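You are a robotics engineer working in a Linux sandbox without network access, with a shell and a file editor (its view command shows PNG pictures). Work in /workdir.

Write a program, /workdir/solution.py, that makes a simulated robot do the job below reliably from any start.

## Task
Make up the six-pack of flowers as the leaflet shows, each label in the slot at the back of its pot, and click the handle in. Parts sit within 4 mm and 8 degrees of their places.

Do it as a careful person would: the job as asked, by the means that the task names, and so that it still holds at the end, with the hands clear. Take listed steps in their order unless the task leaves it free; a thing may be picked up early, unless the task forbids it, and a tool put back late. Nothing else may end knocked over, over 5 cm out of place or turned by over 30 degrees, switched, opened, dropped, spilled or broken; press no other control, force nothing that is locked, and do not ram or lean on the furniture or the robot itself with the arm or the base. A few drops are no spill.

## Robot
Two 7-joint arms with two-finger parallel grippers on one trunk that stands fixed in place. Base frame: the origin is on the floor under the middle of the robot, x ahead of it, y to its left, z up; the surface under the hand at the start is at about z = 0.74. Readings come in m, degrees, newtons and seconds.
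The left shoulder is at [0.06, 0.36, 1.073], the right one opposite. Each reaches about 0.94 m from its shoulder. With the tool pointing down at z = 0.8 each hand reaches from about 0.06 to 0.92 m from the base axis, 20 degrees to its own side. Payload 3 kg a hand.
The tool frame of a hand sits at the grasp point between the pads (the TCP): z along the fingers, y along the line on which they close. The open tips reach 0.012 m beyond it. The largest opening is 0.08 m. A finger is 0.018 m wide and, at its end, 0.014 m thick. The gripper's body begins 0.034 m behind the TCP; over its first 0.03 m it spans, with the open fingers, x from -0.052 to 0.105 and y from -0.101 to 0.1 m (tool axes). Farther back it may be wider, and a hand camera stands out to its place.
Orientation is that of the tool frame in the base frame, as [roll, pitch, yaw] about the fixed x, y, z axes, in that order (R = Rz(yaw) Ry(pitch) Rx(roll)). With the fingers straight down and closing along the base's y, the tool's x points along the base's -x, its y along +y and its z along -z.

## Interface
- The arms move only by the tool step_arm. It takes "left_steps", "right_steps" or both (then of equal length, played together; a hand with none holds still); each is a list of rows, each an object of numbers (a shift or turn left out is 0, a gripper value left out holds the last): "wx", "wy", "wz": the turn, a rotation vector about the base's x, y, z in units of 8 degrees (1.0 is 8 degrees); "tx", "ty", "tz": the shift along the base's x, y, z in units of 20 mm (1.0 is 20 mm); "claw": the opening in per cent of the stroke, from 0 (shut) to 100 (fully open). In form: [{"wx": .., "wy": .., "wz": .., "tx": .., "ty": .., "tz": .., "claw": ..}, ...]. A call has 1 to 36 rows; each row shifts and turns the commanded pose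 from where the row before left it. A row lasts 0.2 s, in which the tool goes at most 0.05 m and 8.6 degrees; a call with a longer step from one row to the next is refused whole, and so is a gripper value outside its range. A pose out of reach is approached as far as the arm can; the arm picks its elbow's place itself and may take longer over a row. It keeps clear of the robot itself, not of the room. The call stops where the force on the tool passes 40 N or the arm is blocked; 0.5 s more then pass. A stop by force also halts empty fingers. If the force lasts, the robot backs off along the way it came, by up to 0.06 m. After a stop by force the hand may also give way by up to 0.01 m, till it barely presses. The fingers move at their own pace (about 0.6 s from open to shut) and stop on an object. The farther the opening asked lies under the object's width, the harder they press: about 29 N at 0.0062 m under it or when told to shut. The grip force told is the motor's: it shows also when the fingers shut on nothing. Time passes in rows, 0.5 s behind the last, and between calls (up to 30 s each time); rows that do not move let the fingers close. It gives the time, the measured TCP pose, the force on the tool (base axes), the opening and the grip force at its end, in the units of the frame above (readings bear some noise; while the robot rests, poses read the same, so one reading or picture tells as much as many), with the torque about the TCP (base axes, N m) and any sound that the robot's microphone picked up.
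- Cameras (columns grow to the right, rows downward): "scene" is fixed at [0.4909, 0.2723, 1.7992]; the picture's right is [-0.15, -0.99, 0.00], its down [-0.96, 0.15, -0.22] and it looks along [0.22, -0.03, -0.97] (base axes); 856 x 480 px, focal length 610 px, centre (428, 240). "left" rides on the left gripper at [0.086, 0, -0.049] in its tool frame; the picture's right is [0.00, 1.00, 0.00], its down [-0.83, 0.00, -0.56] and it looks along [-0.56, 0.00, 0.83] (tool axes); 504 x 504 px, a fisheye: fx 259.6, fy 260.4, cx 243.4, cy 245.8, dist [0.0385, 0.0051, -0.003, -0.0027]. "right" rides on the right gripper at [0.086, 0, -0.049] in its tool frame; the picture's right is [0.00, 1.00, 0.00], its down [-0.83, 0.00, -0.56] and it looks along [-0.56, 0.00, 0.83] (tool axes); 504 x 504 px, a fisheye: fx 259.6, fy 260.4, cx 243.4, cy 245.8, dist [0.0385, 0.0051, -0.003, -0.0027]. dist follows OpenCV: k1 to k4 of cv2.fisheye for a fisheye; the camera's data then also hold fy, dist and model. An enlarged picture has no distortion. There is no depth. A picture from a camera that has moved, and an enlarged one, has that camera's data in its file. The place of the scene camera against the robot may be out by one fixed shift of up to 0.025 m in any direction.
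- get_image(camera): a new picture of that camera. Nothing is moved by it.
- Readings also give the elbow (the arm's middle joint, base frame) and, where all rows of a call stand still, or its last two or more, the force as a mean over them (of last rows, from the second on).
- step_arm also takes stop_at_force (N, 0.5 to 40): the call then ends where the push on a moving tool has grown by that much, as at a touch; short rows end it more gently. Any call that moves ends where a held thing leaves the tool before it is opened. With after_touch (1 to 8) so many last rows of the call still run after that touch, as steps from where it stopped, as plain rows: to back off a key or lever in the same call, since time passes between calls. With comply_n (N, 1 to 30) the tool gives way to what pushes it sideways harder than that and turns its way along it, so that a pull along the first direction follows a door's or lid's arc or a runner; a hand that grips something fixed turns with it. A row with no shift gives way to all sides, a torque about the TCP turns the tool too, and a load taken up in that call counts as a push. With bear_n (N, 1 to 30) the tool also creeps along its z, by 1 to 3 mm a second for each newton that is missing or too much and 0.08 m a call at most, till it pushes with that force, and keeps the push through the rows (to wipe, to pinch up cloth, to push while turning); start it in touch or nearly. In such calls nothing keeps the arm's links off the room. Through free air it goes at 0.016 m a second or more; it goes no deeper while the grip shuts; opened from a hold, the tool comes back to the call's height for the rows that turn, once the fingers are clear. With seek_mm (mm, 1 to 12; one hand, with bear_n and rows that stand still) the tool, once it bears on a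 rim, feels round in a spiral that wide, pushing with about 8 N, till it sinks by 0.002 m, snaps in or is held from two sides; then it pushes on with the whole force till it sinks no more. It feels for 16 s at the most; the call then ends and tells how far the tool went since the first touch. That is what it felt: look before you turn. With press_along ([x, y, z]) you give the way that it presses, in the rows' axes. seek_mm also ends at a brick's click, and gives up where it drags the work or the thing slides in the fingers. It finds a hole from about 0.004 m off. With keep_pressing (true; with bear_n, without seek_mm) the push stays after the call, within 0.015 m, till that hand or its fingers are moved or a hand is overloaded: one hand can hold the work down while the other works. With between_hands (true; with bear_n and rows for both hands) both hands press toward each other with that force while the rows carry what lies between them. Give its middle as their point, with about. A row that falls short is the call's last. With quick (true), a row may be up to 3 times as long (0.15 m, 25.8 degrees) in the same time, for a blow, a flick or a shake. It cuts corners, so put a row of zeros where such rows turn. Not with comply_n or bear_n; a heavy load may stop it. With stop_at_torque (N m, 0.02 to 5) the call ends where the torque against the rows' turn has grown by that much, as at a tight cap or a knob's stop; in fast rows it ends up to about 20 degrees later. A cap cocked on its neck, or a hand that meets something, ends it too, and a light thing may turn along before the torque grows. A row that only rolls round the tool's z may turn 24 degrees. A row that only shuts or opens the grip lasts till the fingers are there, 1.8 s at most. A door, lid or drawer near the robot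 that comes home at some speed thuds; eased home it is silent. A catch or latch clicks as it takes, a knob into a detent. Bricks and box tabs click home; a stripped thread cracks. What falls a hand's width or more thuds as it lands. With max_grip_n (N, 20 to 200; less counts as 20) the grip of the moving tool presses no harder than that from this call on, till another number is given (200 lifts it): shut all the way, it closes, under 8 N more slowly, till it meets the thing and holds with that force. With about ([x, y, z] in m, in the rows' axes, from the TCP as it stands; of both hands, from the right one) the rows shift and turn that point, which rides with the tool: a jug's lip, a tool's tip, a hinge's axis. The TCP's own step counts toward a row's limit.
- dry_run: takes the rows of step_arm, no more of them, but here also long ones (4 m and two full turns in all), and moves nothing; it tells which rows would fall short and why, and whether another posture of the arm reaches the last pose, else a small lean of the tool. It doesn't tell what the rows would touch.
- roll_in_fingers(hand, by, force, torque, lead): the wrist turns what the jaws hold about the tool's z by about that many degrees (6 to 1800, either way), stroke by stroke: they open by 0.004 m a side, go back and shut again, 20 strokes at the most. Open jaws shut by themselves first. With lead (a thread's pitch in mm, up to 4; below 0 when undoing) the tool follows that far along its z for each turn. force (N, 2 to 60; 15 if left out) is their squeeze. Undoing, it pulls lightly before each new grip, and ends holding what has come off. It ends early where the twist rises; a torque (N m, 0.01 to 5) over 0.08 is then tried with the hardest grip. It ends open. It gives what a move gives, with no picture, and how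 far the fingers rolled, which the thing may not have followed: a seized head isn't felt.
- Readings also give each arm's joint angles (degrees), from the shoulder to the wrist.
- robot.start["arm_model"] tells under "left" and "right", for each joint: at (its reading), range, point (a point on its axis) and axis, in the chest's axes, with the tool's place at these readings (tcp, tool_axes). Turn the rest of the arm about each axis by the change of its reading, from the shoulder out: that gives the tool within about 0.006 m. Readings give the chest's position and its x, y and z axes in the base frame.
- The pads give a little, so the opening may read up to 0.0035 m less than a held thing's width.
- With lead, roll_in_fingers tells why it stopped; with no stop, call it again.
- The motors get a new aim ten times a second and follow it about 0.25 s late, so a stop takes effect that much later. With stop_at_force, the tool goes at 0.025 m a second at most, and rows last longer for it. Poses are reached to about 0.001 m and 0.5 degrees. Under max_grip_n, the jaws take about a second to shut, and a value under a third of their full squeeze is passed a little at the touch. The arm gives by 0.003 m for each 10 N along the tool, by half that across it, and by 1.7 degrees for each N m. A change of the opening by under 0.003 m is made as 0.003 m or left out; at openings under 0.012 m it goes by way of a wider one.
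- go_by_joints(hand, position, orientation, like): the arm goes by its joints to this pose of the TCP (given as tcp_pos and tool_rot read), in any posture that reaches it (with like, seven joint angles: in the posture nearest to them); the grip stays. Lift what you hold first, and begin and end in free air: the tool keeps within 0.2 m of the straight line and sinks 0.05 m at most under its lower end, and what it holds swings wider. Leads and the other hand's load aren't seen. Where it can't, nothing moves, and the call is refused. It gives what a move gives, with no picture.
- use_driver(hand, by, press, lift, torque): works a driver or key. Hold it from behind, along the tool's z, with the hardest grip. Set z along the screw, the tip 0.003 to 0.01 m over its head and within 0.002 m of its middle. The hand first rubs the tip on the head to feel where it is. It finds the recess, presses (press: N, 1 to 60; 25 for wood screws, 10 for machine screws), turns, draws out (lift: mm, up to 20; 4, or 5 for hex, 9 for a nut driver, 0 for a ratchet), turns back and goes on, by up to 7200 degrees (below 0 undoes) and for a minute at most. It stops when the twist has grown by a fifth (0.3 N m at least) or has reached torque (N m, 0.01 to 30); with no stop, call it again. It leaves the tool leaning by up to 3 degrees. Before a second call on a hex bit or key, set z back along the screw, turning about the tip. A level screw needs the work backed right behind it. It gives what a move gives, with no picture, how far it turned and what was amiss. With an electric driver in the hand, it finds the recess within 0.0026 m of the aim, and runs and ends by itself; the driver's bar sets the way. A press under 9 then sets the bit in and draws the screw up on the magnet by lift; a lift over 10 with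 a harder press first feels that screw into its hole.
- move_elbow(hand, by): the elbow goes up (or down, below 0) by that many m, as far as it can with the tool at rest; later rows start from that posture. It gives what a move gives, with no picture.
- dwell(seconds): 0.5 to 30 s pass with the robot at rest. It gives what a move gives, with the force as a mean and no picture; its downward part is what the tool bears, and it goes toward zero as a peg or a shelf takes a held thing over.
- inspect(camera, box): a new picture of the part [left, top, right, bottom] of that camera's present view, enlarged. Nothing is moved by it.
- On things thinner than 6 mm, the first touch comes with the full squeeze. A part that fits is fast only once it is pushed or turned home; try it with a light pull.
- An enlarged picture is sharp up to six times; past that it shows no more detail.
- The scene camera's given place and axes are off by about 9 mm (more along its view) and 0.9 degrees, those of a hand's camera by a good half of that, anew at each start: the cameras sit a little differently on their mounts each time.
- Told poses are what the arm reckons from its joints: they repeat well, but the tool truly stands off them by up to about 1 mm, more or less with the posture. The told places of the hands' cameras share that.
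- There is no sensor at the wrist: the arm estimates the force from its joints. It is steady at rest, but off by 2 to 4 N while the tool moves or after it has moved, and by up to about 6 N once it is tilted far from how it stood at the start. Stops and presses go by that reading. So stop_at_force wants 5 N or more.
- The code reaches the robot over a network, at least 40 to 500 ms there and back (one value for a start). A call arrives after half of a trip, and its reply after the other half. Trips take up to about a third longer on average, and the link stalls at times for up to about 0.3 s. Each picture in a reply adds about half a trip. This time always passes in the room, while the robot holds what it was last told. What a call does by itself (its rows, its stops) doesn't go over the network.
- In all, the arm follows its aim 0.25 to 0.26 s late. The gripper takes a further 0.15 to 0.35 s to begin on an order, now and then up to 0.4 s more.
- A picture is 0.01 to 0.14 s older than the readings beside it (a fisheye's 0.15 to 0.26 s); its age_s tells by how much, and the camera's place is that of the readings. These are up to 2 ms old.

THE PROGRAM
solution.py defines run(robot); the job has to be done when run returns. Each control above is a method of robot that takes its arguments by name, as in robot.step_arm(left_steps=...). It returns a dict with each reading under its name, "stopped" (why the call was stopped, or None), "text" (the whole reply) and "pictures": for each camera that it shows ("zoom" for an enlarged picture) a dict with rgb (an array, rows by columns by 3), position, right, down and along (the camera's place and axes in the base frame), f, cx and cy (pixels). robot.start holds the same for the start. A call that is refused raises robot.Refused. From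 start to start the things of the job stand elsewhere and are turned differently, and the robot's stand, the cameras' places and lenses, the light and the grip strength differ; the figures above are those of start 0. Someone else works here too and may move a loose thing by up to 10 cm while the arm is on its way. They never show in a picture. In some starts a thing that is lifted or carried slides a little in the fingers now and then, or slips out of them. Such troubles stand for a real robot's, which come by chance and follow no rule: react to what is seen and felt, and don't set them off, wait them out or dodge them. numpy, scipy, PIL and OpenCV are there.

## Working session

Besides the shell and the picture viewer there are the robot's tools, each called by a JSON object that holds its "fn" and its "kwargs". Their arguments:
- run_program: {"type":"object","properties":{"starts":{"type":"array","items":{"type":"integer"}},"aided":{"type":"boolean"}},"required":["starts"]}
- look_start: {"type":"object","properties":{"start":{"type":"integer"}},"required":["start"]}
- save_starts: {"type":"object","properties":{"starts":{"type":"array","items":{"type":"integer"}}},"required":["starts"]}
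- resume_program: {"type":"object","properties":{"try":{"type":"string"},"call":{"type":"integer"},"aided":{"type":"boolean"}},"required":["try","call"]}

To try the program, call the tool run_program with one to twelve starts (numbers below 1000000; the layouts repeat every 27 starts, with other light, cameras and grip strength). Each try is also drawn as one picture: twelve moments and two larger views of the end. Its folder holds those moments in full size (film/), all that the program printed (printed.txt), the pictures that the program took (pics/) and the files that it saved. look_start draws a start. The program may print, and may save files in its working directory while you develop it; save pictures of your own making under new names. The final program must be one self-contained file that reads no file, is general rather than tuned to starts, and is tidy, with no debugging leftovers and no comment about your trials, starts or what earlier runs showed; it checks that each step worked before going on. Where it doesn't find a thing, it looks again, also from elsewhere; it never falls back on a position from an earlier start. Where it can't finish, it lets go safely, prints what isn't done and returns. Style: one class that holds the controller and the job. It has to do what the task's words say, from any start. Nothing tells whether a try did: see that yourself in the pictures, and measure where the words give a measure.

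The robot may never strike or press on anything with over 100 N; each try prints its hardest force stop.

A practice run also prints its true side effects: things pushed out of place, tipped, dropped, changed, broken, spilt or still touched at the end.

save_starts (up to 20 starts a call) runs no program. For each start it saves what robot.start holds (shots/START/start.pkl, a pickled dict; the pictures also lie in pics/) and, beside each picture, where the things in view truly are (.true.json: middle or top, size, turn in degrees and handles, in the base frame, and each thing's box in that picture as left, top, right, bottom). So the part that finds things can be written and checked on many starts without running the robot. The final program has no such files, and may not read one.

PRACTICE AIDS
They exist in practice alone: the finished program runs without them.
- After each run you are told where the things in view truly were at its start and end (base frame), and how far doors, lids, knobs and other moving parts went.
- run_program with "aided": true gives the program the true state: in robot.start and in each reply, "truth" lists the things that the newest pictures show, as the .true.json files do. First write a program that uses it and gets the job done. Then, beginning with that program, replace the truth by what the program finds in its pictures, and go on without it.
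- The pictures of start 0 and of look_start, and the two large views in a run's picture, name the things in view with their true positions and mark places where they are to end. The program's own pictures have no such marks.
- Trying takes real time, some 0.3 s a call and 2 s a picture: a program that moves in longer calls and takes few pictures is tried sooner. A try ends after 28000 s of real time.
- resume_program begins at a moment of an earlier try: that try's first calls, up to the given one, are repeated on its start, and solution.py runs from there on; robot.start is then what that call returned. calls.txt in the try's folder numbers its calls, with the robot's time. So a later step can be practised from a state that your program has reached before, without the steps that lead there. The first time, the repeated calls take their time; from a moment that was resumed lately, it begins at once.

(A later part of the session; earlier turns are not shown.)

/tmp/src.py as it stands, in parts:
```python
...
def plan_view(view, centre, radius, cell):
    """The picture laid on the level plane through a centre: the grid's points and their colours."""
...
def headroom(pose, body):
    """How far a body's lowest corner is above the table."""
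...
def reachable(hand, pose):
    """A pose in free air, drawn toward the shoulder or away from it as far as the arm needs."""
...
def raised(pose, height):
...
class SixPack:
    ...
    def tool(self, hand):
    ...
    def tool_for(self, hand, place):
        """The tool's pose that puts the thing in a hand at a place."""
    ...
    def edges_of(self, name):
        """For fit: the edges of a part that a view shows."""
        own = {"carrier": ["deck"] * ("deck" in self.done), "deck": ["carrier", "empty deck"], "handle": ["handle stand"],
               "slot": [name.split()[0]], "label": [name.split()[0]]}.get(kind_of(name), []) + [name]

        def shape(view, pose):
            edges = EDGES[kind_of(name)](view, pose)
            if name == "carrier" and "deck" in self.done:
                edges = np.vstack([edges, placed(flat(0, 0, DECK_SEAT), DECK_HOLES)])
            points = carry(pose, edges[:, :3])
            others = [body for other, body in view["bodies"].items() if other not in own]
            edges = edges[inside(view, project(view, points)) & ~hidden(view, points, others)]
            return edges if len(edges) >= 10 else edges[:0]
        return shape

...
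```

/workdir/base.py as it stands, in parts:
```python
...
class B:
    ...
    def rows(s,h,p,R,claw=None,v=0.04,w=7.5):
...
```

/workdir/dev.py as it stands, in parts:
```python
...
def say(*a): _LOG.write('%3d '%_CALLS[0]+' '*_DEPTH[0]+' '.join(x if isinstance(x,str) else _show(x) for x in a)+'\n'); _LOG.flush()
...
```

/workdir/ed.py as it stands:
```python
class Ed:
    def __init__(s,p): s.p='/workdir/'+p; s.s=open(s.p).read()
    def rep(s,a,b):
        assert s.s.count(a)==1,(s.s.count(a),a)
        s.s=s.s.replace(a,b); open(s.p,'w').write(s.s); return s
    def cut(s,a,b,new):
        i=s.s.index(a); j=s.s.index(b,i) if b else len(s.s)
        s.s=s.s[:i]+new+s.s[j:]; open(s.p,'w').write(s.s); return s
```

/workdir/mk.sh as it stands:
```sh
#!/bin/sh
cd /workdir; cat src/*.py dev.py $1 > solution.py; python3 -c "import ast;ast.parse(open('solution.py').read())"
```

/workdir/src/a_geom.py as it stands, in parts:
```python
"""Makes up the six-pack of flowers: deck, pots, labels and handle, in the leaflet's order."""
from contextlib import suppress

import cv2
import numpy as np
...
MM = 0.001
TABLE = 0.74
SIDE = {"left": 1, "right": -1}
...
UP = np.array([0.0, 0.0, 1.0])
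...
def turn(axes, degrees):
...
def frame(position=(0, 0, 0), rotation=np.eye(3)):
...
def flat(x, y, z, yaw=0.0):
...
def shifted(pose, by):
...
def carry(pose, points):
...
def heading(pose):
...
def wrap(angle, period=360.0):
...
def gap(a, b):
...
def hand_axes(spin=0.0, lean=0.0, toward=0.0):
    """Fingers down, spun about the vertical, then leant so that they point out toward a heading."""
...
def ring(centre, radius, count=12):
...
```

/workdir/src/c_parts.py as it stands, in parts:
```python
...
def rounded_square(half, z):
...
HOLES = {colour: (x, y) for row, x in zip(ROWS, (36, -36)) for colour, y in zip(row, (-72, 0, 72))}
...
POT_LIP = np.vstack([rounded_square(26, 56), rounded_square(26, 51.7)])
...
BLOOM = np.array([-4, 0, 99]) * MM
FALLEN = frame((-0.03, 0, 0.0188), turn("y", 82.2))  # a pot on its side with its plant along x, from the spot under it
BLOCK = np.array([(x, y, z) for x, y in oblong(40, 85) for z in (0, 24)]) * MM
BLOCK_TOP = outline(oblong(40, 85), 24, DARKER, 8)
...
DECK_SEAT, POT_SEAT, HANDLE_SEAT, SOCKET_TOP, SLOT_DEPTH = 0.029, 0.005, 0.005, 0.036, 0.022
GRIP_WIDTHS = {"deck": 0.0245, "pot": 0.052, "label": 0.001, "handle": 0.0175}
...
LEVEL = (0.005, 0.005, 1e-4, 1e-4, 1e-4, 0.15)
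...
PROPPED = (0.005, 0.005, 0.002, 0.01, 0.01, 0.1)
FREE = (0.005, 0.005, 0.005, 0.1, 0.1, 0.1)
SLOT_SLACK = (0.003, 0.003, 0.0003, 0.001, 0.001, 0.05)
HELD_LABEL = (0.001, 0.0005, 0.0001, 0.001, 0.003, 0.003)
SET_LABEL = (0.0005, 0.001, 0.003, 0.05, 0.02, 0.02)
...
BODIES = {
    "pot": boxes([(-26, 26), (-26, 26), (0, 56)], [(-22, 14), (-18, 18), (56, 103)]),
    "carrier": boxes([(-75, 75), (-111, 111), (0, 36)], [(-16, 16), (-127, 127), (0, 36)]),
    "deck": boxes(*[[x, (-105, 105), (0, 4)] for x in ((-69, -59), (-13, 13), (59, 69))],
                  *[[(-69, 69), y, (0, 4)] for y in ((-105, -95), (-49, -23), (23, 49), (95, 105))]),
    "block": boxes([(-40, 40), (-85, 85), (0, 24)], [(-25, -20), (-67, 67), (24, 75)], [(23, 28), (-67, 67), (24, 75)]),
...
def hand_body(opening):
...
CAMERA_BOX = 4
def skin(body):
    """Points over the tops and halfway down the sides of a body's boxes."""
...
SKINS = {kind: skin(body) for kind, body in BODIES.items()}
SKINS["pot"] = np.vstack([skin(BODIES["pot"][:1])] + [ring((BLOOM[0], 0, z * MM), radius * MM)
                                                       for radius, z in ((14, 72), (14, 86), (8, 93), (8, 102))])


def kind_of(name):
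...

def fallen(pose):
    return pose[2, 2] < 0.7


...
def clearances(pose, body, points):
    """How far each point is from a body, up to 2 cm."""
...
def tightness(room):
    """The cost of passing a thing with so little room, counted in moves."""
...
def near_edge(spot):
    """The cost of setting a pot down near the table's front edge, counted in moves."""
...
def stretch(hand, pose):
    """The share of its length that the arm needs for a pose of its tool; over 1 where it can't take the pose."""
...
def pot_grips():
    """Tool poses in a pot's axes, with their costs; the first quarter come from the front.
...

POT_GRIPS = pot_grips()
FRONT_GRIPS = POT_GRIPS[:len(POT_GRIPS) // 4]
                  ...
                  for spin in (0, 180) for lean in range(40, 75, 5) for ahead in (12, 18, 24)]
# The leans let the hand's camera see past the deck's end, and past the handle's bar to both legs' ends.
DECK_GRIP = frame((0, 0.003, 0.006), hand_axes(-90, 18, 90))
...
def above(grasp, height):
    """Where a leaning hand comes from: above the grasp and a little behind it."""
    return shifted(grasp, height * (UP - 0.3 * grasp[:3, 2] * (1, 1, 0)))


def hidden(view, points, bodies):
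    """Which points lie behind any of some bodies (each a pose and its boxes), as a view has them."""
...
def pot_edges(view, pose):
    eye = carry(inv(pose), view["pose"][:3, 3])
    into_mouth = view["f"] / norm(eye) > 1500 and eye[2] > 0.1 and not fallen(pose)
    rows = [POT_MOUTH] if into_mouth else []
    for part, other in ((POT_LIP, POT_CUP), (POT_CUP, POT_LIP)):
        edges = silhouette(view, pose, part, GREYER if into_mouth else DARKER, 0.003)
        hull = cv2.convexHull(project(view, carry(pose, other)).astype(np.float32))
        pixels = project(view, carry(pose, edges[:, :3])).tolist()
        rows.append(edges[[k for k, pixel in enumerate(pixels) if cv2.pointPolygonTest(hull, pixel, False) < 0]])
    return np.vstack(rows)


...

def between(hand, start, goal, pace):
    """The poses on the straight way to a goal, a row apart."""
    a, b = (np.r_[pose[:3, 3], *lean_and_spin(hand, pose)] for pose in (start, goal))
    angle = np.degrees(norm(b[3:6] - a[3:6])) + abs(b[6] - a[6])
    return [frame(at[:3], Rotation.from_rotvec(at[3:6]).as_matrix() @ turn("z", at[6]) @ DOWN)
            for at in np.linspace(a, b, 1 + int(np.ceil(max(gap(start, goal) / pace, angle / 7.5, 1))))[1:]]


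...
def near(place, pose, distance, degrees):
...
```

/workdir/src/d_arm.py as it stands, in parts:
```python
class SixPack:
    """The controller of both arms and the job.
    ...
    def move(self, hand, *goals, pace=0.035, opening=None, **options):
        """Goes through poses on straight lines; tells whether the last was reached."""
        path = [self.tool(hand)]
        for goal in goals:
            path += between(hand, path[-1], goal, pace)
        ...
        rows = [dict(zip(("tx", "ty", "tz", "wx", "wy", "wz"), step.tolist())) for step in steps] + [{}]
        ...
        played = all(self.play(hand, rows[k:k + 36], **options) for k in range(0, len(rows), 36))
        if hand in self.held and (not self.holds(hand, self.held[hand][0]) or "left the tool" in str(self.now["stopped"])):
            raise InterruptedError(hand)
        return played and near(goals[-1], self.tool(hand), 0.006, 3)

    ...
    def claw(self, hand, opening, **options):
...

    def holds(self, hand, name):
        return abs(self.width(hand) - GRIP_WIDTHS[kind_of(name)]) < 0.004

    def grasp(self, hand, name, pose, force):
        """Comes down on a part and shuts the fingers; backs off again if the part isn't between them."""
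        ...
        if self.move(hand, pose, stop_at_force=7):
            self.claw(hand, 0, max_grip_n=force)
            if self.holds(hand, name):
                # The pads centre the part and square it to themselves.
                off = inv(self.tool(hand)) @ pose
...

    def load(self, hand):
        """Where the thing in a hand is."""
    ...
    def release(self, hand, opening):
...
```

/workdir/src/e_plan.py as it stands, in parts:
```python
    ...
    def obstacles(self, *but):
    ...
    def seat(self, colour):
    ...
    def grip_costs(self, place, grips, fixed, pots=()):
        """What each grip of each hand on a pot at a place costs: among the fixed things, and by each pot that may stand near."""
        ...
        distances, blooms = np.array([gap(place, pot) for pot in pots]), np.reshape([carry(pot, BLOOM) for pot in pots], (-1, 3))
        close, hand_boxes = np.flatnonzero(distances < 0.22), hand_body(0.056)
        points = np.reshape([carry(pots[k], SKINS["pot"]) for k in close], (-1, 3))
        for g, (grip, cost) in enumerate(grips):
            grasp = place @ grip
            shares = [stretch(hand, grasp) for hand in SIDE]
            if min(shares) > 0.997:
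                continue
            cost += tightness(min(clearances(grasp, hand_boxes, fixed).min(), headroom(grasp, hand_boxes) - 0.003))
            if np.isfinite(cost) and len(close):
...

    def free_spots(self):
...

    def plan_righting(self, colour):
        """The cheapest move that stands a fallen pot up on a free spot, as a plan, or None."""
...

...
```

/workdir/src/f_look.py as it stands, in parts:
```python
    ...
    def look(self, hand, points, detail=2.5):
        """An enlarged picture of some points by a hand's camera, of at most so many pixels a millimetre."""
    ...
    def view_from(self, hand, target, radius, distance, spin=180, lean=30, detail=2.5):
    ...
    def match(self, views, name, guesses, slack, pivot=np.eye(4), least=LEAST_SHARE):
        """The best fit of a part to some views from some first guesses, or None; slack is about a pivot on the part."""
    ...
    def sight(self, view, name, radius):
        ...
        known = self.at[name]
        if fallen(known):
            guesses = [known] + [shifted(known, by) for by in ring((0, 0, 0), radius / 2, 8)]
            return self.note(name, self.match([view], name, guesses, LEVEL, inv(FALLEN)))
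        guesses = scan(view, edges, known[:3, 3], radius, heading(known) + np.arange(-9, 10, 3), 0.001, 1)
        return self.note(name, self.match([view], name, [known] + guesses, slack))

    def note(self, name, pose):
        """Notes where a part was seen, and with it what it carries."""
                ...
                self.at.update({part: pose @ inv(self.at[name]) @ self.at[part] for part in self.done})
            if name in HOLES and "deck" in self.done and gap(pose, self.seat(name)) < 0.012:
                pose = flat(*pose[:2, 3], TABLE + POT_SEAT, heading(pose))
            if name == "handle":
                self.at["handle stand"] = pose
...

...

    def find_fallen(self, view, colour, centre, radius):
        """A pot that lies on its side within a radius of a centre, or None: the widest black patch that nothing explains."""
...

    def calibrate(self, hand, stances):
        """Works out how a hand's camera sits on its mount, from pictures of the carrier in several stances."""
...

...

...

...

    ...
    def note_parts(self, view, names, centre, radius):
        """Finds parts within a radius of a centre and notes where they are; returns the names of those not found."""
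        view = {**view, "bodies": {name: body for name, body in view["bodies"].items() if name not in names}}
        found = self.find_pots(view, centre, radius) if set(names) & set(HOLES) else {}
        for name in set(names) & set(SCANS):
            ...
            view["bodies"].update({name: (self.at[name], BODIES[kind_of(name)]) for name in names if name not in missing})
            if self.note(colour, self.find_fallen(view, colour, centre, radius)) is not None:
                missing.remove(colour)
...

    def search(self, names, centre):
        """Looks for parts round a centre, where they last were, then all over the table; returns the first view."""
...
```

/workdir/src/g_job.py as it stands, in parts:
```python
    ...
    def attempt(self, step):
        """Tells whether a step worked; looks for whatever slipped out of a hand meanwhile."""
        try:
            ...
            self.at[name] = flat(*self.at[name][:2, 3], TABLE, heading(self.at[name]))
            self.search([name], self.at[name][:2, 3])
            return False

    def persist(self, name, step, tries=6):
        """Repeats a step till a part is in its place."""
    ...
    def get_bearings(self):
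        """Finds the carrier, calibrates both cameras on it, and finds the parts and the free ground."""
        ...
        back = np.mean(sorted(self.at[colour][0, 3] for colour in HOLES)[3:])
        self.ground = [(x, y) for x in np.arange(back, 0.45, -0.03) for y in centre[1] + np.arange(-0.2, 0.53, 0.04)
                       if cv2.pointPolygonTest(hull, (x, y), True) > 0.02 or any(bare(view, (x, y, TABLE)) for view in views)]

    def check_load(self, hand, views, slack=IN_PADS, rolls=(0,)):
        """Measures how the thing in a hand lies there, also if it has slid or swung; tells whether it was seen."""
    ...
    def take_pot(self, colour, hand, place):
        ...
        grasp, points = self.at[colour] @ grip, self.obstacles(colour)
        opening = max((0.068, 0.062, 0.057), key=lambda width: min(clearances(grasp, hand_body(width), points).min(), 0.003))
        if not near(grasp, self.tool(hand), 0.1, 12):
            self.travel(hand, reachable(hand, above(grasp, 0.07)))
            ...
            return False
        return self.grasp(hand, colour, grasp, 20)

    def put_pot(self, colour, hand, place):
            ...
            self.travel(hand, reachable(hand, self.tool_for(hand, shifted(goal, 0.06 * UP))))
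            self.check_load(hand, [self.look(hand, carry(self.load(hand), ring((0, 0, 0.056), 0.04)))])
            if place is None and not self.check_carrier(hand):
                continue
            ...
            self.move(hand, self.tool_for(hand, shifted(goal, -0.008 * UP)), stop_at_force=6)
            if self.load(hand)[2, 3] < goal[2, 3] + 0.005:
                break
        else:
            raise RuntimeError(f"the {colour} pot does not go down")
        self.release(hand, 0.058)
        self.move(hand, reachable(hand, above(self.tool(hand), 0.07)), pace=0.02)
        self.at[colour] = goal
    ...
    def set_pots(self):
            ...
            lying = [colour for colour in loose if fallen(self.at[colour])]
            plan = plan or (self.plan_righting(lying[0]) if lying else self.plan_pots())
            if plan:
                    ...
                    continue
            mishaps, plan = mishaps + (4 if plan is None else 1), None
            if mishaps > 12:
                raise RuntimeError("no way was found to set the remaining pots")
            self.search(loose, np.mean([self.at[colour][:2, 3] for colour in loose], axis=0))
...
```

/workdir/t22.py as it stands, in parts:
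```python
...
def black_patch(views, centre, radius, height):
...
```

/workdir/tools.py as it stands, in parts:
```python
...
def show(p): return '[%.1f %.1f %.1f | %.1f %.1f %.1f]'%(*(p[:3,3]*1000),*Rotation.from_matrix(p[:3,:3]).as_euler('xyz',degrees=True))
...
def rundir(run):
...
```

View /workdir/v/a.png

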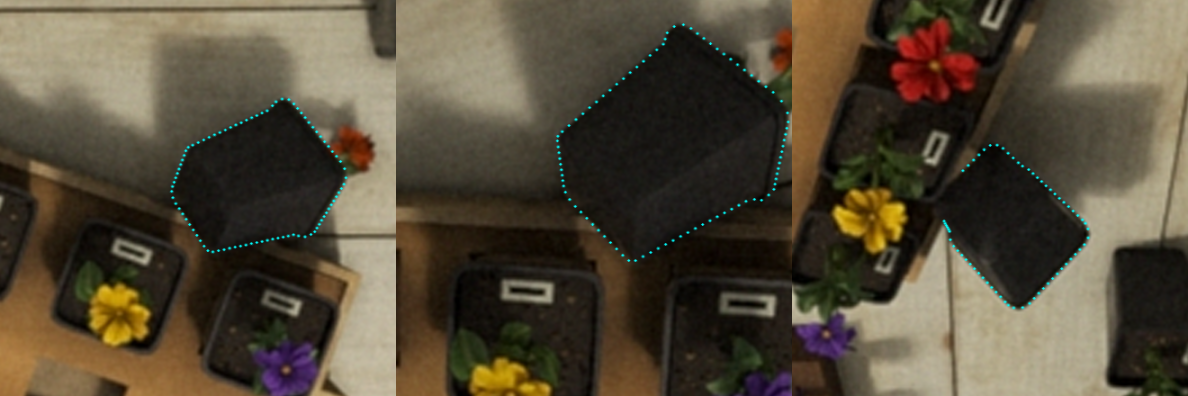

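```bash
cd /workdir && cat > /tmp/e1.py <<'E'
from ed import Ed
c=Ed('src/c_parts.py')
c.rep('''FALLEN = frame((-0.03, 0, 0.0188), turn("y", 82.2))  # a pot on its side with its plant along x, from the spot under it
''','''POT_MIDDLE = flat(0, 0, 0.03)
LYING = frame((-0.03, 0, 0.0188), turn("y", 82.2))  # a pot on its side with its plant along x, from the spot under it
''')
c.rep('''FREE = (0.005, 0.005, 0.005, 0.1, 0.1, 0.1)
''','''FREE = (0.005, 0.005, 0.005, 0.1, 0.1, 0.1)
TUMBLED = (0.006, 0.006, 0.008, 0.3, 0.3, 0.3)
''')
c.rep('''SKINS["pot"] = np.vstack([skin(BODIES["pot"][:1])] + [ring((BLOOM[0], 0, z * MM), radius * MM)
                                                       for radius, z in ((14, 72), (14, 86), (8, 93), (8, 102))])
''','''SKINS["pot"] = np.vstack([skin(BODIES["pot"][:1]), rounded_square(19.2, 0)]
                         + [ring((BLOOM[0], 0, z * MM), radius * MM) for radius, z in ((14, 72), (14, 86), (8, 93), (8, 102))])
''')
c.rep('''def fallen(pose):
    return pose[2, 2] < 0.7
''','''def fallen(pot):
    return pot[2, 2] < 0.99 or pot[2, 3] > TABLE + 0.012


def span(grip):
    """How wide a pot is between the pads of a grip."""
    return 2 * (POT_LIP @ grip[:3, 1]).max()
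''')
c.cut('POT_GRIPS = pot_grips()','# The leans let','''def fallen_grips():
    """Tool poses all round a pot that may lie any way, with their costs; they come in sets, one for each of ROLLS.

    Pads that meet the pot askew roll it square to themselves, so that it is then held as by the first set.
    """
    grips = []
    for roll, spin, lean, ahead, height in product(ROLLS, (0, 180), (30, 45, 55, 65, 80, 95, 110, 130, 155), (4, 12, 20), (53, 36, 20)):
        pose = flat(0, 0, 0, roll) @ frame((-ahead * MM, 0, height * MM), hand_axes(spin, lean))
        cost = abs(wrap(roll, 90)) / 12 + 0.03 * (ahead + 53 - height) + (ahead > 12) * (height < 53)
        grips.append((pose, cost + 3 * tightness(clearances(pose, hand_body(0.08)[:CAMERA_BOX + 1], SKINS["pot"]).min() - 0.004)))
    return grips


ROLLS = range(0, 360, 15)
POT_GRIPS, FALLEN_GRIPS = pot_grips(), fallen_grips()
FRONT_GRIPS, SQUARE_GRIPS = POT_GRIPS[:len(POT_GRIPS) // 4], FALLEN_GRIPS[:len(FALLEN_GRIPS) // len(ROLLS)]
''')
c.rep('''    """Where a leaning hand comes from: above the grasp and a little behind it."""
    return shifted(grasp, height * (UP - 0.3 * grasp[:3, 2] * (1, 1, 0)))
''','''    """Where a leaning hand comes from: above the grasp and a little behind it, in the plane between its pads."""
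    way = UP - 0.3 * grasp[:3, 2] * (1, 1, 0)
    return shifted(grasp, height * (way - way @ grasp[:3, 1] * grasp[:3, 1]))
''')
c.rep('and eye[2] > 0.1 and not fallen(pose)','and eye[2] > 0.1 and pose[2, 2] > 0.95')
c.rep('''def between(hand''','''def black_patch(views, centre, radius, height, front):
    """The half width and the middle of the widest black patch at a height, behind a front, that no pot or hand explains."""
    depths = []
    for view in views:
        grid, colours, shown = plan_view(view, np.r_[centre[:2], TABLE + height], radius, 0.003)
        dark = [body for name, body in view["bodies"].items() if name in HOLES or name in SIDE]
        explained = hidden(view, 2 * grid.reshape(-1, 3) - view["pose"][:3, 3], dark).reshape(shown.shape)
        red, green, blue = (colours / view["white"]).transpose(2, 0, 1)
        black = shown & ~explained & (green < 0.4) & (abs(red - blue) < 0.08) & (grid[..., 0] > front)
        depths.append(cv2.distanceTransform(np.pad(black, 1).astype(np.uint8), cv2.DIST_L2, 5)[1:-1, 1:-1] * 0.003)
    return np.mean(depths, axis=0).max(), grid.reshape(-1, 3)[np.mean(depths, axis=0).argmax()]


def without(view, names):
    return {**view, "bodies": {name: body for name, body in view["bodies"].items() if name not in names}}


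def between(hand''')
Ed('src/a_geom.py').rep('from contextlib import suppress\n','from contextlib import suppress\nfrom itertools import product\n')

f=Ed('src/f_look.py')
f.rep('''        if fallen(known):
            guesses = [known] + [shifted(known, by) for by in ring((0, 0, 0), radius / 2, 8)]
            return self.note(name, self.match([view], name, guesses, LEVEL, inv(FALLEN)))
''','''        if name in HOLES and fallen(known):
            guesses = [known] + [shifted(known, by) for by in ring((0, 0, 0), radius / 2, 8)]
            return known if near(known, self.match([view], name, guesses, LEVEL, inv(known) @ frame(known[:3, 3])), 0.007, 9) else None
''')
f.rep('''            if name in HOLES and "deck" in self.done and gap(pose, self.seat(name)) < 0.012:
                pose = flat(*pose[:2, 3], TABLE + POT_SEAT, heading(pose))
''','''            if name in HOLES and not fallen(pose):
                sunk = min(gap(pose, self.seat(hole)) for hole in HOLES) < 0.012
                pose = flat(*pose[:2, 3], TABLE + POT_SEAT * sunk, heading(pose))
''')
f.cut('    def find_fallen','    def calibrate','''    def find_fallen(self, view, missing, centre, radius):
        """A pot that lies or leans within a radius of a centre, or None: a black patch, seen again from three sides."""
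        hand, front = view["hand"], min(x for x, _ in self.ground) - 0.04
        width, spot = black_patch([without(view, missing)], centre, radius, 0.03, front)
        if width < 0.012:
            return None
        views = [without(self.view_from(hand, spot, 0.11, 0.28, spin * SIDE[hand], lean, 1.0), missing)
                 for spin, lean in ((0, 0), (-90, 0), (180, 30))]
        patches = [black_patch(views, spot, 0.07, height, front) for height in np.arange(0.025, 0.1, 0.005)]
        _, middle = max(patches, key=lambda patch: patch[0])
        guesses = [flat(*patches[0][1][:2], TABLE, yaw) @ LYING for yaw in range(0, 360, 15)]
        pot = self.match(views, "any pot", guesses, LEVEL, inv(LYING), {"pot": 0.7})
        if pot is None:
            guesses = [frame(middle + 0.008 * (k % 3 - 1) * UP, axes) @ inv(POT_MIDDLE)
                       for k, axes in enumerate(Rotation.random(300, 0).as_matrix())]
            pot = self.match(views, "any pot", guesses, TUMBLED, POT_MIDDLE, {"pot": 0.45})
        return pot

''')
f.rep('''        view = {**view, "bodies": {name: body for name, body in view["bodies"].items() if name not in names}}
''','''        view = without(view, names)
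''')
f.rep('self.find_fallen(view, colour, centre, radius)','self.find_fallen(view, missing, centre, radius)')

e=Ed('src/e_plan.py')
e.rep('''        close, hand_boxes = np.flatnonzero(distances < 0.22), hand_body(0.056)
''','''        close = np.flatnonzero(distances < 0.22)
''')
e.rep('''            shares = [stretch(hand, grasp) for hand in SIDE]
            if min(shares) > 0.997:
                continue
''','''            if grasp[2, 2] > -0.3 or cost == np.inf or min(shares := [stretch(hand, grasp) for hand in SIDE]) > 0.997:
                continue
            hand_boxes = hand_body(span(grip) + (0.009 if fallen(place) else 0.004))
            cost += 3 * abs(grasp[2, 1])
''')
e.cut('    def plan_righting',None,'''    def best_carry(self, colour, hand, places):
        """The cost, the grip and the place of the cheapest way for a hand to take a pot to one of some places.

        Each place (None for the pot's hole) comes with a cost of its own.
        """
        pot, fixed, h = self.at[colour], self.obstacles(colour), list(SIDE).index(hand)
        grips = FALLEN_GRIPS if fallen(pot) else FRONT_GRIPS if places[0][0] is None else POT_GRIPS
        held = SQUARE_GRIPS if fallen(pot) else grips
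        taking = self.grip_costs(pot, grips, fixed)[0][h].reshape(-1, len(held))
        held = [(grip, cost + taken) for (grip, cost), taken in zip(held, taking.min(0))]
        costs = np.array([cost + (self.grip_costs(place, held, fixed) if place is not None else
                                  self.grip_costs(self.seat(colour), held, self.obstacles(colour, *set(self.done) & set(HOLES))))[0][h]
                          for place, cost in places])
        p, g = np.unravel_index(costs.argmin(), costs.shape)
        return costs.min(), grips[taking[:, g].argmin() * len(held) + g][0], places[p][0]

    def plan_recovery(self, colour):
        """A move, as a plan, that stands a fallen pot up, or lays it down where that can be done, or takes a neighbour away."""
        def roomy(place, name):
            return clearances(place, BODIES["pot"], self.obstacles(name)).min() > 0.019

        def cheapest(name, places):
            ways = [(*self.best_carry(name, hand, places), hand) for hand in SIDE if places]
            return [(cost, (name, hand, place)) for cost, _, place, hand in ways if np.isfinite(cost)]

        spots = [(spot, near_edge(spot) + 3 * gap(spot, self.at["carrier"])) for spot in self.free_spots() if roomy(spot, colour)]
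        moves = cheapest(colour, spots)
        if not any(cost < 8 for cost, _ in moves):
            fixed = self.obstacles(colour)
            beds = [(spot @ flat(0, 0, 0, yaw) @ LYING, spot, cost) for spot, cost in spots[::2] for yaw in (180, 120, -120)]
            moves += cheapest(colour, [(bed, 3 + cost + sum(self.grip_costs(end, SQUARE_GRIPS, fixed)[0] for end in (bed, spot)).min())
                                       for bed, spot, cost in beds if roomy(bed, colour)])
        for other in HOLES:
            if not moves and other not in (colour, *self.done) and gap(self.at[other], self.at[colour]) < 0.16:
                moves = cheapest(other, [(spot, cost) for spot, cost in spots if gap(spot, self.at[colour]) > 0.18])
        return [min(moves, key=lambda move: move[0])[1]] if moves else None

    def choose_grip(self, colour, hand, place):
        cost, grip, _ = self.best_carry(colour, hand, [(place, 0)])
        return grip if np.isfinite(cost) else None
''')

d=Ed('src/d_arm.py')
d.rep('''        if hand in self.held and (not self.holds(hand, self.held[hand][0]) or "left the tool" in str(self.now["stopped"])):
            raise InterruptedError(hand)
''','''        if hand in self.held and ("left the tool" in str(self.now["stopped"])
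                                  or self.width(hand) < GRIP_WIDTHS[kind_of(self.held[hand][0])] * 0.65 - 0.002):
            raise InterruptedError(hand)
''')
d.cut('    def holds','    def grasp','')
d.rep('def grasp(self, hand, name, pose, force):','def grasp(self, hand, name, pose, force, leeway=0.004):')
d.rep('''            self.claw(hand, 0, max_grip_n=force)
            if self.holds(hand, name):
''','''            if abs(self.claw(hand, 0, max_grip_n=force) - GRIP_WIDTHS[kind_of(name)]) < leeway:
''')

g=Ed('src/g_job.py')
g.rep('''        """Tells whether a step worked; looks for whatever slipped out of a hand meanwhile."""''','''        """Tells whether a step worked; what slips out of a hand meanwhile is taken to be on the table under it."""''')
g.rep('''            self.search([name], self.at[name][:2, 3])
            return False

    def persist''','''            return False

    def persist''')
g.rep('''        opening = max((0.068, 0.062, 0.057), key=lambda width: min(clearances(grasp, hand_body(width), points).min(), 0.003))
''','''        opening = max(np.minimum(span(grip) + np.array([0.016, 0.01, 0.005]), 0.08),
                      key=lambda width: min(clearances(grasp, hand_body(width), points).min(), 0.003))
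''')
g.rep('''        return self.grasp(hand, colour, grasp, 20)
''','''        if not self.grasp(hand, colour, grasp, 20, 0.017 if fallen(known) else 0.004):
            return False
        if fallen(known):
            self.held[hand] = colour, self.held[hand][1] @ flat(0, 0, 0, np.degrees(np.arctan2(grip[1, 2], grip[0, 2])))
            self.move(hand, above(grasp, 0.03), pace=0.01)
        return True
''')
g.rep('''            self.check_load(hand, [self.look(hand, carry(self.load(hand), ring((0, 0, 0.056), 0.04)))])
''','''            if not fallen(goal):
                self.check_load(hand, [self.look(hand, carry(self.load(hand), ring((0, 0, 0.056), 0.04)))])
''')
g.rep('''            if self.load(hand)[2, 3] < goal[2, 3] + 0.005:
''','''            if self.load(hand)[2, 3] < goal[2, 3] + (0.005 if place is None else 0.02):
''')
g.rep('''        self.release(hand, 0.058)
''','''        self.release(hand, max(self.width(hand) + 0.006, 0.058))
''')
g.rep('self.plan_righting(lying[0])','self.plan_recovery(lying[0])')
g.rep('''            mishaps, plan = mishaps + (4 if plan is None else 1), None
            if mishaps > 12:
''','''            mishaps, plan = mishaps + (8 if plan is None else 1), None
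            if mishaps > 24:
''')
E
python3 /tmp/e1.py && sed -i 's/plan_righting/plan_recovery/' dev.py && grep -n "FALLEN\b\|holds(\|RIGHTING" src/*.py dev.py; cat > t23.py <<'E'
from tools import *
t=time.time()
for r,name,P in (('032:70','orange',None),('032:73','yellow',None),('032:79','red',None)):
    D=pickle.load(open(rundir(r)+'/dev.pkl','rb')); s=SixPack.__new__(SixPack); s.__dict__.update(D['state'])
    if r=='032:70':
        V=views(r)[68:71]; V=[without(v,[name]) for v in V]
        s.at[name]=s.match(V,'any pot',[frame((.796,.123,.776),a)@inv(POT_MIDDLE) for a in Rotation.random(100,0).as_matrix()],TUMBLED,POT_MIDDLE)
    t=time.time(); plan=s.plan_recovery(name); print(r,show(s.at[name]),time.time()-t, min(x for x,_ in s.ground))
    if plan:
        n,h,p=plan[0]; c,g,_=s.best_carry(n,h,[(p,0)]); print(n,h,show(p),c,'grip',show(g),'grasp',show(s.at[n]@g))
E
python3 t23.py
```

```text
032:70 [790.9 154.4 795.0 | 127.1 -47.3 -14.1] 1.810248613357544 0.5927850000475241
pink left [802.8 -36.6 740.0 | 0.0 0.0 -13.1] 0.043283528102562197 grip [-14.9 0.0 55.0 | 180.0 -30.0 -0.0] grasp [863.0 39.3 795.0 | 180.0 -30.0 -3.8]
032:73 [745.5 -8.9 758.8 | 0.0 82.2 -118.4] 1.2839677333831787 0.46861015891323654
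yellow left [604.7 334.9 758.8 | 0.0 82.2 -122.4] 3.1294191567337 grip [-12.0 0.0 20.0 | 0.0 85.0 0.0] grasp [736.9 -24.9 773.4 | 180.0 12.8 61.6]
032:79 [885.8 -96.4 758.8 | -0.0 82.2 69.2] 1.705674648284912 0.5773331609708011
pink left [637.3 208.5 740.0 | 0.0 0.0 -6.7] 0.3702975883717745 grip [-18.3 0.0 55.0 | 180.0 -25.0 -0.0] grasp [843.2 16.4 795.0 | -180.0 -25.0 -21.9]
```

```bash
cd /workdir && cat > t24.py <<'E'
from tools import *
for r,name,P in (('032:70','orange',frame((.7909,.1544,.795),turn('xyz',(127.1,-47.3,-14.1)))),('032:79','red',None)):
    D=pickle.load(open(rundir(r)+'/dev.pkl','rb')); s=SixPack.__new__(SixPack); s.__dict__.update(D['state'])
    if P is not None: s.at[name]=P
    P=s.at[name]; rows=[]
    for g,c in FALLEN_GRIPS:
        G=P@g
        if G[2,2]>-.3 or c==np.inf: continue
        sh=[stretch(h,G) for h in SIDE]; B=hand_body(span(g)+.009)
        cl={n:clearances(G,B,carry(p,SKINS[kind_of(n)])).min() for n,p in s.at.items() if n!=name}; cl['table']=headroom(G,B)-.003
        w=min(cl,key=cl.get); rows.append((min(sh)>.997,-cl[w],w,np.round(sh,3),round(c,2),show(g),show(G),[n for n in cl if cl[n]<.0003]))
    rows.sort(key=lambda r:r[:2]); print(r,len(rows),sum(not r[0] for r in rows))
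    for q in rows[:8]: print(*q)
    from collections import Counter
    print(Counter(tuple(q[-1]) for q in rows if not q[0]).most_common(8))
    print('clear but unreachable',[ (q[3],q[5]) for q in sorted([q for q in rows if q[0] and q[1]<-.002],key=lambda q:min(q[3]))[:4]])
for r in sorted(glob.glob('runs/032*')+glob.glob('runs/023*')):
    D=pickle.load(open(r+'/dev.pkl','rb')); s=SixPack.__new__(SixPack); s.__dict__.update(D['state']); g=np.array(s.ground)
    v=[v for v in D['views'] if 'block' in v['at']][0]; s.at=v['at']
    print(r[5:],'ground',[(round(x,2),int((abs(g[:,0]-x)<.001).sum())) for x in np.unique(g[:,0])[:4]],'front',{n:round(carry(p,SKINS[kind_of(n)])[:,0].min(),3) for n,p in s.at.items() if n in('block','deck','empty deck')})
E
python3 t24.py 2>&1 | sed 's/np.float64//g'
```

```text
032:70 830 289
False -0.0003943685767870825 red [0.996 2.   ] 3.87 [19.3 5.2 20.0 | 0.0 50.0 -165.0] [804.6 131.3 803.8 | -160.0 13.5 118.9] []
False -0.0 carrier [0.948 2.   ] 2.81 [4.0 -0.0 20.0 | 0.0 25.0 180.0] [798.2 136.1 789.8 | -141.6 29.5 143.1] ['carrier', 'deck', 'red', 'yellow']
False -0.0 carrier [0.954 2.   ] 1.79 [12.0 -0.0 20.0 | 0.0 25.0 180.0] [803.5 134.8 795.6 | -141.6 29.5 143.1] ['carrier', 'deck', 'red', 'yellow']
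False -0.0 carrier [0.96 2.  ] 2.7 [20.0 -0.0 20.0 | 0.0 25.0 180.0] [808.8 133.5 801.5 | -141.6 29.5 143.1] ['carrier', 'red', 'yellow']
False -0.0 purple [0.987 2.   ] 6.75 [3.9 1.0 20.0 | 0.0 50.0 -165.0] [797.4 135.7 790.2 | -160.0 13.5 118.9] ['purple', 'red', 'yellow']
False -0.0 purple [0.992 2.   ] 2.98 [11.6 3.1 20.0 | 0.0 50.0 -165.0] [801.0 133.5 797.0 | -160.0 13.5 118.9] ['purple', 'red', 'yellow']
False -0.0 carrier [0.923 2.   ] 5.26 [3.9 1.0 20.0 | 0.0 25.0 -165.0] [797.4 135.7 790.2 | -155.5 36.7 129.3] ['carrier', 'deck', 'purple', 'red', 'yellow']
False -0.0 carrier [0.927 2.   ] 3.35 [11.6 3.1 20.0 | 0.0 25.0 -165.0] [801.0 133.5 797.0 | -155.5 36.7 129.3] ['carrier', 'deck', 'purple', 'red', 'yellow']
[(('carrier', 'deck', 'purple', 'table'), 83), (('carrier', 'deck', 'purple'), 45), (('carrier', 'deck', 'purple', 'yellow', 'table'), 35), (('carrier', 'deck', 'purple', 'yellow'), 31), (('carrier', 'deck', 'purple', 'red', 'yellow'), 18), (('carrier', 'block', 'deck', 'purple', 'table'), 18), (('purple',), 9), (('carrier', 'deck', 'purple', 'red', 'yellow', 'table'), 7)]
clear but unreachable [(array([2., 2.]), '[20.0 -0.0 20.0 | 0.0 85.0 180.0]'), (array([2., 2.]), '[20.0 -0.0 20.0 | 0.0 70.0 180.0]'), (array([2., 2.]), '[20.0 -0.0 20.0 | -0.0 -50.0 0.0]'), (array([2., 2.]), '[20.0 -0.0 36.0 | 0.0 70.0 180.0]')]
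032:79 682 47
False -0.0 white [2.    0.996] 4.06 [-17.3 10.0 53.0 | 0.0 70.0 -30.0] [894.2 -45.9 783.1 | -146.9 24.9 -99.9] ['white']
False -0.0 white [2.    0.994] 3.86 [-19.3 5.2 20.0 | 0.0 70.0 -15.0] [887.1 -78.5 780.6 | -163.3 27.1 -105.1] ['white']
False 0.0010550458920813828 table [2.    0.982] 4.7 [-17.3 10.0 36.0 | 0.0 70.0 -30.0] [888.3 -61.7 780.8 | -146.9 24.9 -99.9] ['white', 'table']
False 0.0022187250883414196 table [2.    0.985] 5.12 [-17.3 10.0 20.0 | -0.0 85.0 -30.0] [882.6 -76.5 778.7 | -149.6 12.1 -108.2] ['white', 'table']
False 0.0032264864099220665 table [2.    0.969] 5.11 [-17.3 10.0 20.0 | 0.0 70.0 -30.0] [882.6 -76.5 778.7 | -146.9 24.9 -99.9] ['white', 'table']
False 0.007919146245132343 table [2.    0.989] 5.27 [-10.4 6.0 36.0 | 0.0 70.0 -30.0] [892.3 -62.2 774.0 | -146.9 24.9 -99.9] ['white', 'table']
False 0.00908282544139238 table [2.    0.992] 4.67 [-10.4 6.0 20.0 | -0.0 85.0 -30.0] [886.7 -77.0 771.8 | -149.6 12.1 -108.2] ['white', 'table']
False 0.010090586762973027 table [2.    0.976] 4.06 [-10.4 6.0 20.0 | 0.0 70.0 -30.0] [886.7 -77.0 771.8 | -146.9 24.9 -99.9] ['white', 'table']
[(('white', 'table'), 36), (('pink', 'table'), 4), (('pink', 'white', 'table'), 4), (('white',), 2), (('block', 'white', 'table'), 1)]
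clear but unreachable [(array([2., 2.]), '[-20.0 0.0 20.0 | -180.0 -80.0 -0.0]'), (array([2., 2.]), '[-20.0 0.0 20.0 | -0.0 -85.0 -180.0]'), (array([2., 2.]), '[-20.0 0.0 36.0 | -0.0 -85.0 -180.0]'), (array([2., 2.]), '[-12.0 0.0 20.0 | -180.0 -80.0 -0.0]')]
023_start61 ground [((0.47), 1), ((0.59), 15), ((0.62), 18), ((0.65), 18)] front {'deck': (0.549), 'block': (0.567)}
023_start62 ground [((0.56), 3), ((0.59), 8), ((0.62), 18), ((0.65), 17)] front {'deck': (0.578), 'block': (0.579)}
023_start64 ground [((0.56), 1), ((0.59), 14), ((0.62), 19), ((0.65), 18)] front {'deck': (0.569), 'block': (0.578)}
023_start65 ground [((0.58), 8), ((0.61), 17), ((0.64), 16), ((0.67), 17)] front {'deck': (0.544), 'block': (0.574)}
023_start66 ground [((0.57), 4), ((0.6), 18), ((0.63), 18), ((0.66), 18)] front {'deck': (0.549), 'block': (0.554)}
023_start67 ground [((0.57), 4), ((0.6), 16), ((0.63), 19), ((0.66), 19)] front {'deck': (0.555), 'block': (0.573)}
023_start68 ground [((0.56), 2), ((0.59), 11), ((0.62), 16), ((0.65), 19)] front {'deck': (0.614), 'block': (0.558)}
023_start69 ground [((0.58), 9), ((0.61), 18), ((0.64), 18), ((0.67), 19)] front {'deck': (0.551), 'block': (0.584)}
032_start70 ground [((0.59), 6), ((0.62), 13), ((0.65), 18), ((0.68), 18)] front {'deck': (0.561), 'block': (0.614)}
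032_start71 ground [((0.6), 8), ((0.63), 16), ((0.66), 18), ((0.69), 18)] front {'deck': (0.586), 'block': (0.573)}
032_start72 ground [((0.58), 6), ((0.61), 18), ((0.64), 18), ((0.67), 18)] front {'deck': (0.55), 'block': (0.585)}
032_start73 ground [((0.47), 1), ((0.56), 5), ((0.59), 11), ((0.62), 17)] front {'deck': (0.562), 'block': (0.571)}
032_start74 ground [((0.58), 6), ((0.61), 18), ((0.64), 19), ((0.67), 19)] front {'deck': (0.558), 'block': (0.57)}
032_start75 ground [((0.58), 11), ((0.61), 15), ((0.64), 18), ((0.67), 18)] front {'deck': (0.552), 'block': (0.604)}
032_start76 ground [((0.6), 15), ((0.63), 17), ((0.66), 18), ((0.69), 18)] front {'deck': (0.548), 'block': (0.562)}
032_start77 ground [((0.57), 3), ((0.6), 17), ((0.63), 18), ((0.66), 18)] front {'deck': (0.558), 'block': (0.577)}
032_start78 ground [((0.58), 1), ((0.61), 14), ((0.64), 17), ((0.67), 17)] front {'deck': (0.596), 'block': (0.561)}
032_start79 ground [((0.58), 2), ((0.61), 15), ((0.64), 17), ((0.67), 19)] front {'deck': (0.56), 'block': (0.58)}
```

```bash
cd /workdir && cat > /tmp/e2.py <<'E'
from ed import Ed
e=Ed('src/e_plan.py')
e.rep('''        for other in HOLES:
            if not moves and other not in (colour, *self.done) and gap(self.at[other], self.at[colour]) < 0.16:
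                moves = cheapest(other, [(spot, cost) for spot, cost in spots if gap(spot, self.at[colour]) > 0.18])
''','''        for other in sorted(HOLES, key=lambda other: gap(self.at[other], self.at[colour])):
            if not moves and other not in (colour, *self.done) and gap(self.at[other], self.at[colour]) < 0.17:
                moves = cheapest(other, [(spot, cost) for spot, cost in spots if gap(spot, self.at[colour]) > 0.2])
''')
g=Ed('src/g_job.py')
g.rep('np.arange(back, 0.45, -0.03)','np.arange(back, hull[:, 0, 0].min() + 0.025, -0.03)')
E
python3 /tmp/e2.py; cat > drop.py <<'E'
def experiment(s):
    rng=np.random.default_rng(int(s.tool('right')[0,3]*1e5)); dropped=set(); put=SixPack.put_pot
    def put_pot(self,colour,hand,place):
        if colour not in dropped and not fallen(self.taken_from[hand]):
            dropped.add(colour)
            goal=self.seat(colour) if place is None else place
            a=raised(self.tool(hand),0.92); b=raised(self.tool_for(hand,goal),0.92)
            path=between(hand,a,b,0.01); p=path[int(rng.random()**1.5*len(path))]
            az=rng.random()*6.283; p=frame(p[:3,3],Rotation.from_rotvec(np.radians(rng.uniform(14,26))*np.array([np.cos(az),np.sin(az),0])).as_matrix()@p[:3,:3])
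            self.move(hand,reachable(hand,a),reachable(hand,p)); say('DROP',colour,self.load(hand))
            raise InterruptedError(hand)
        return put(self,colour,hand,place)
    SixPack.put_pot=put_pot
    s.get_bearings(); s.persist("deck", s.lay_deck); s.set_pots()
E
./mk.sh drop.py
```

```text
(no output)
```

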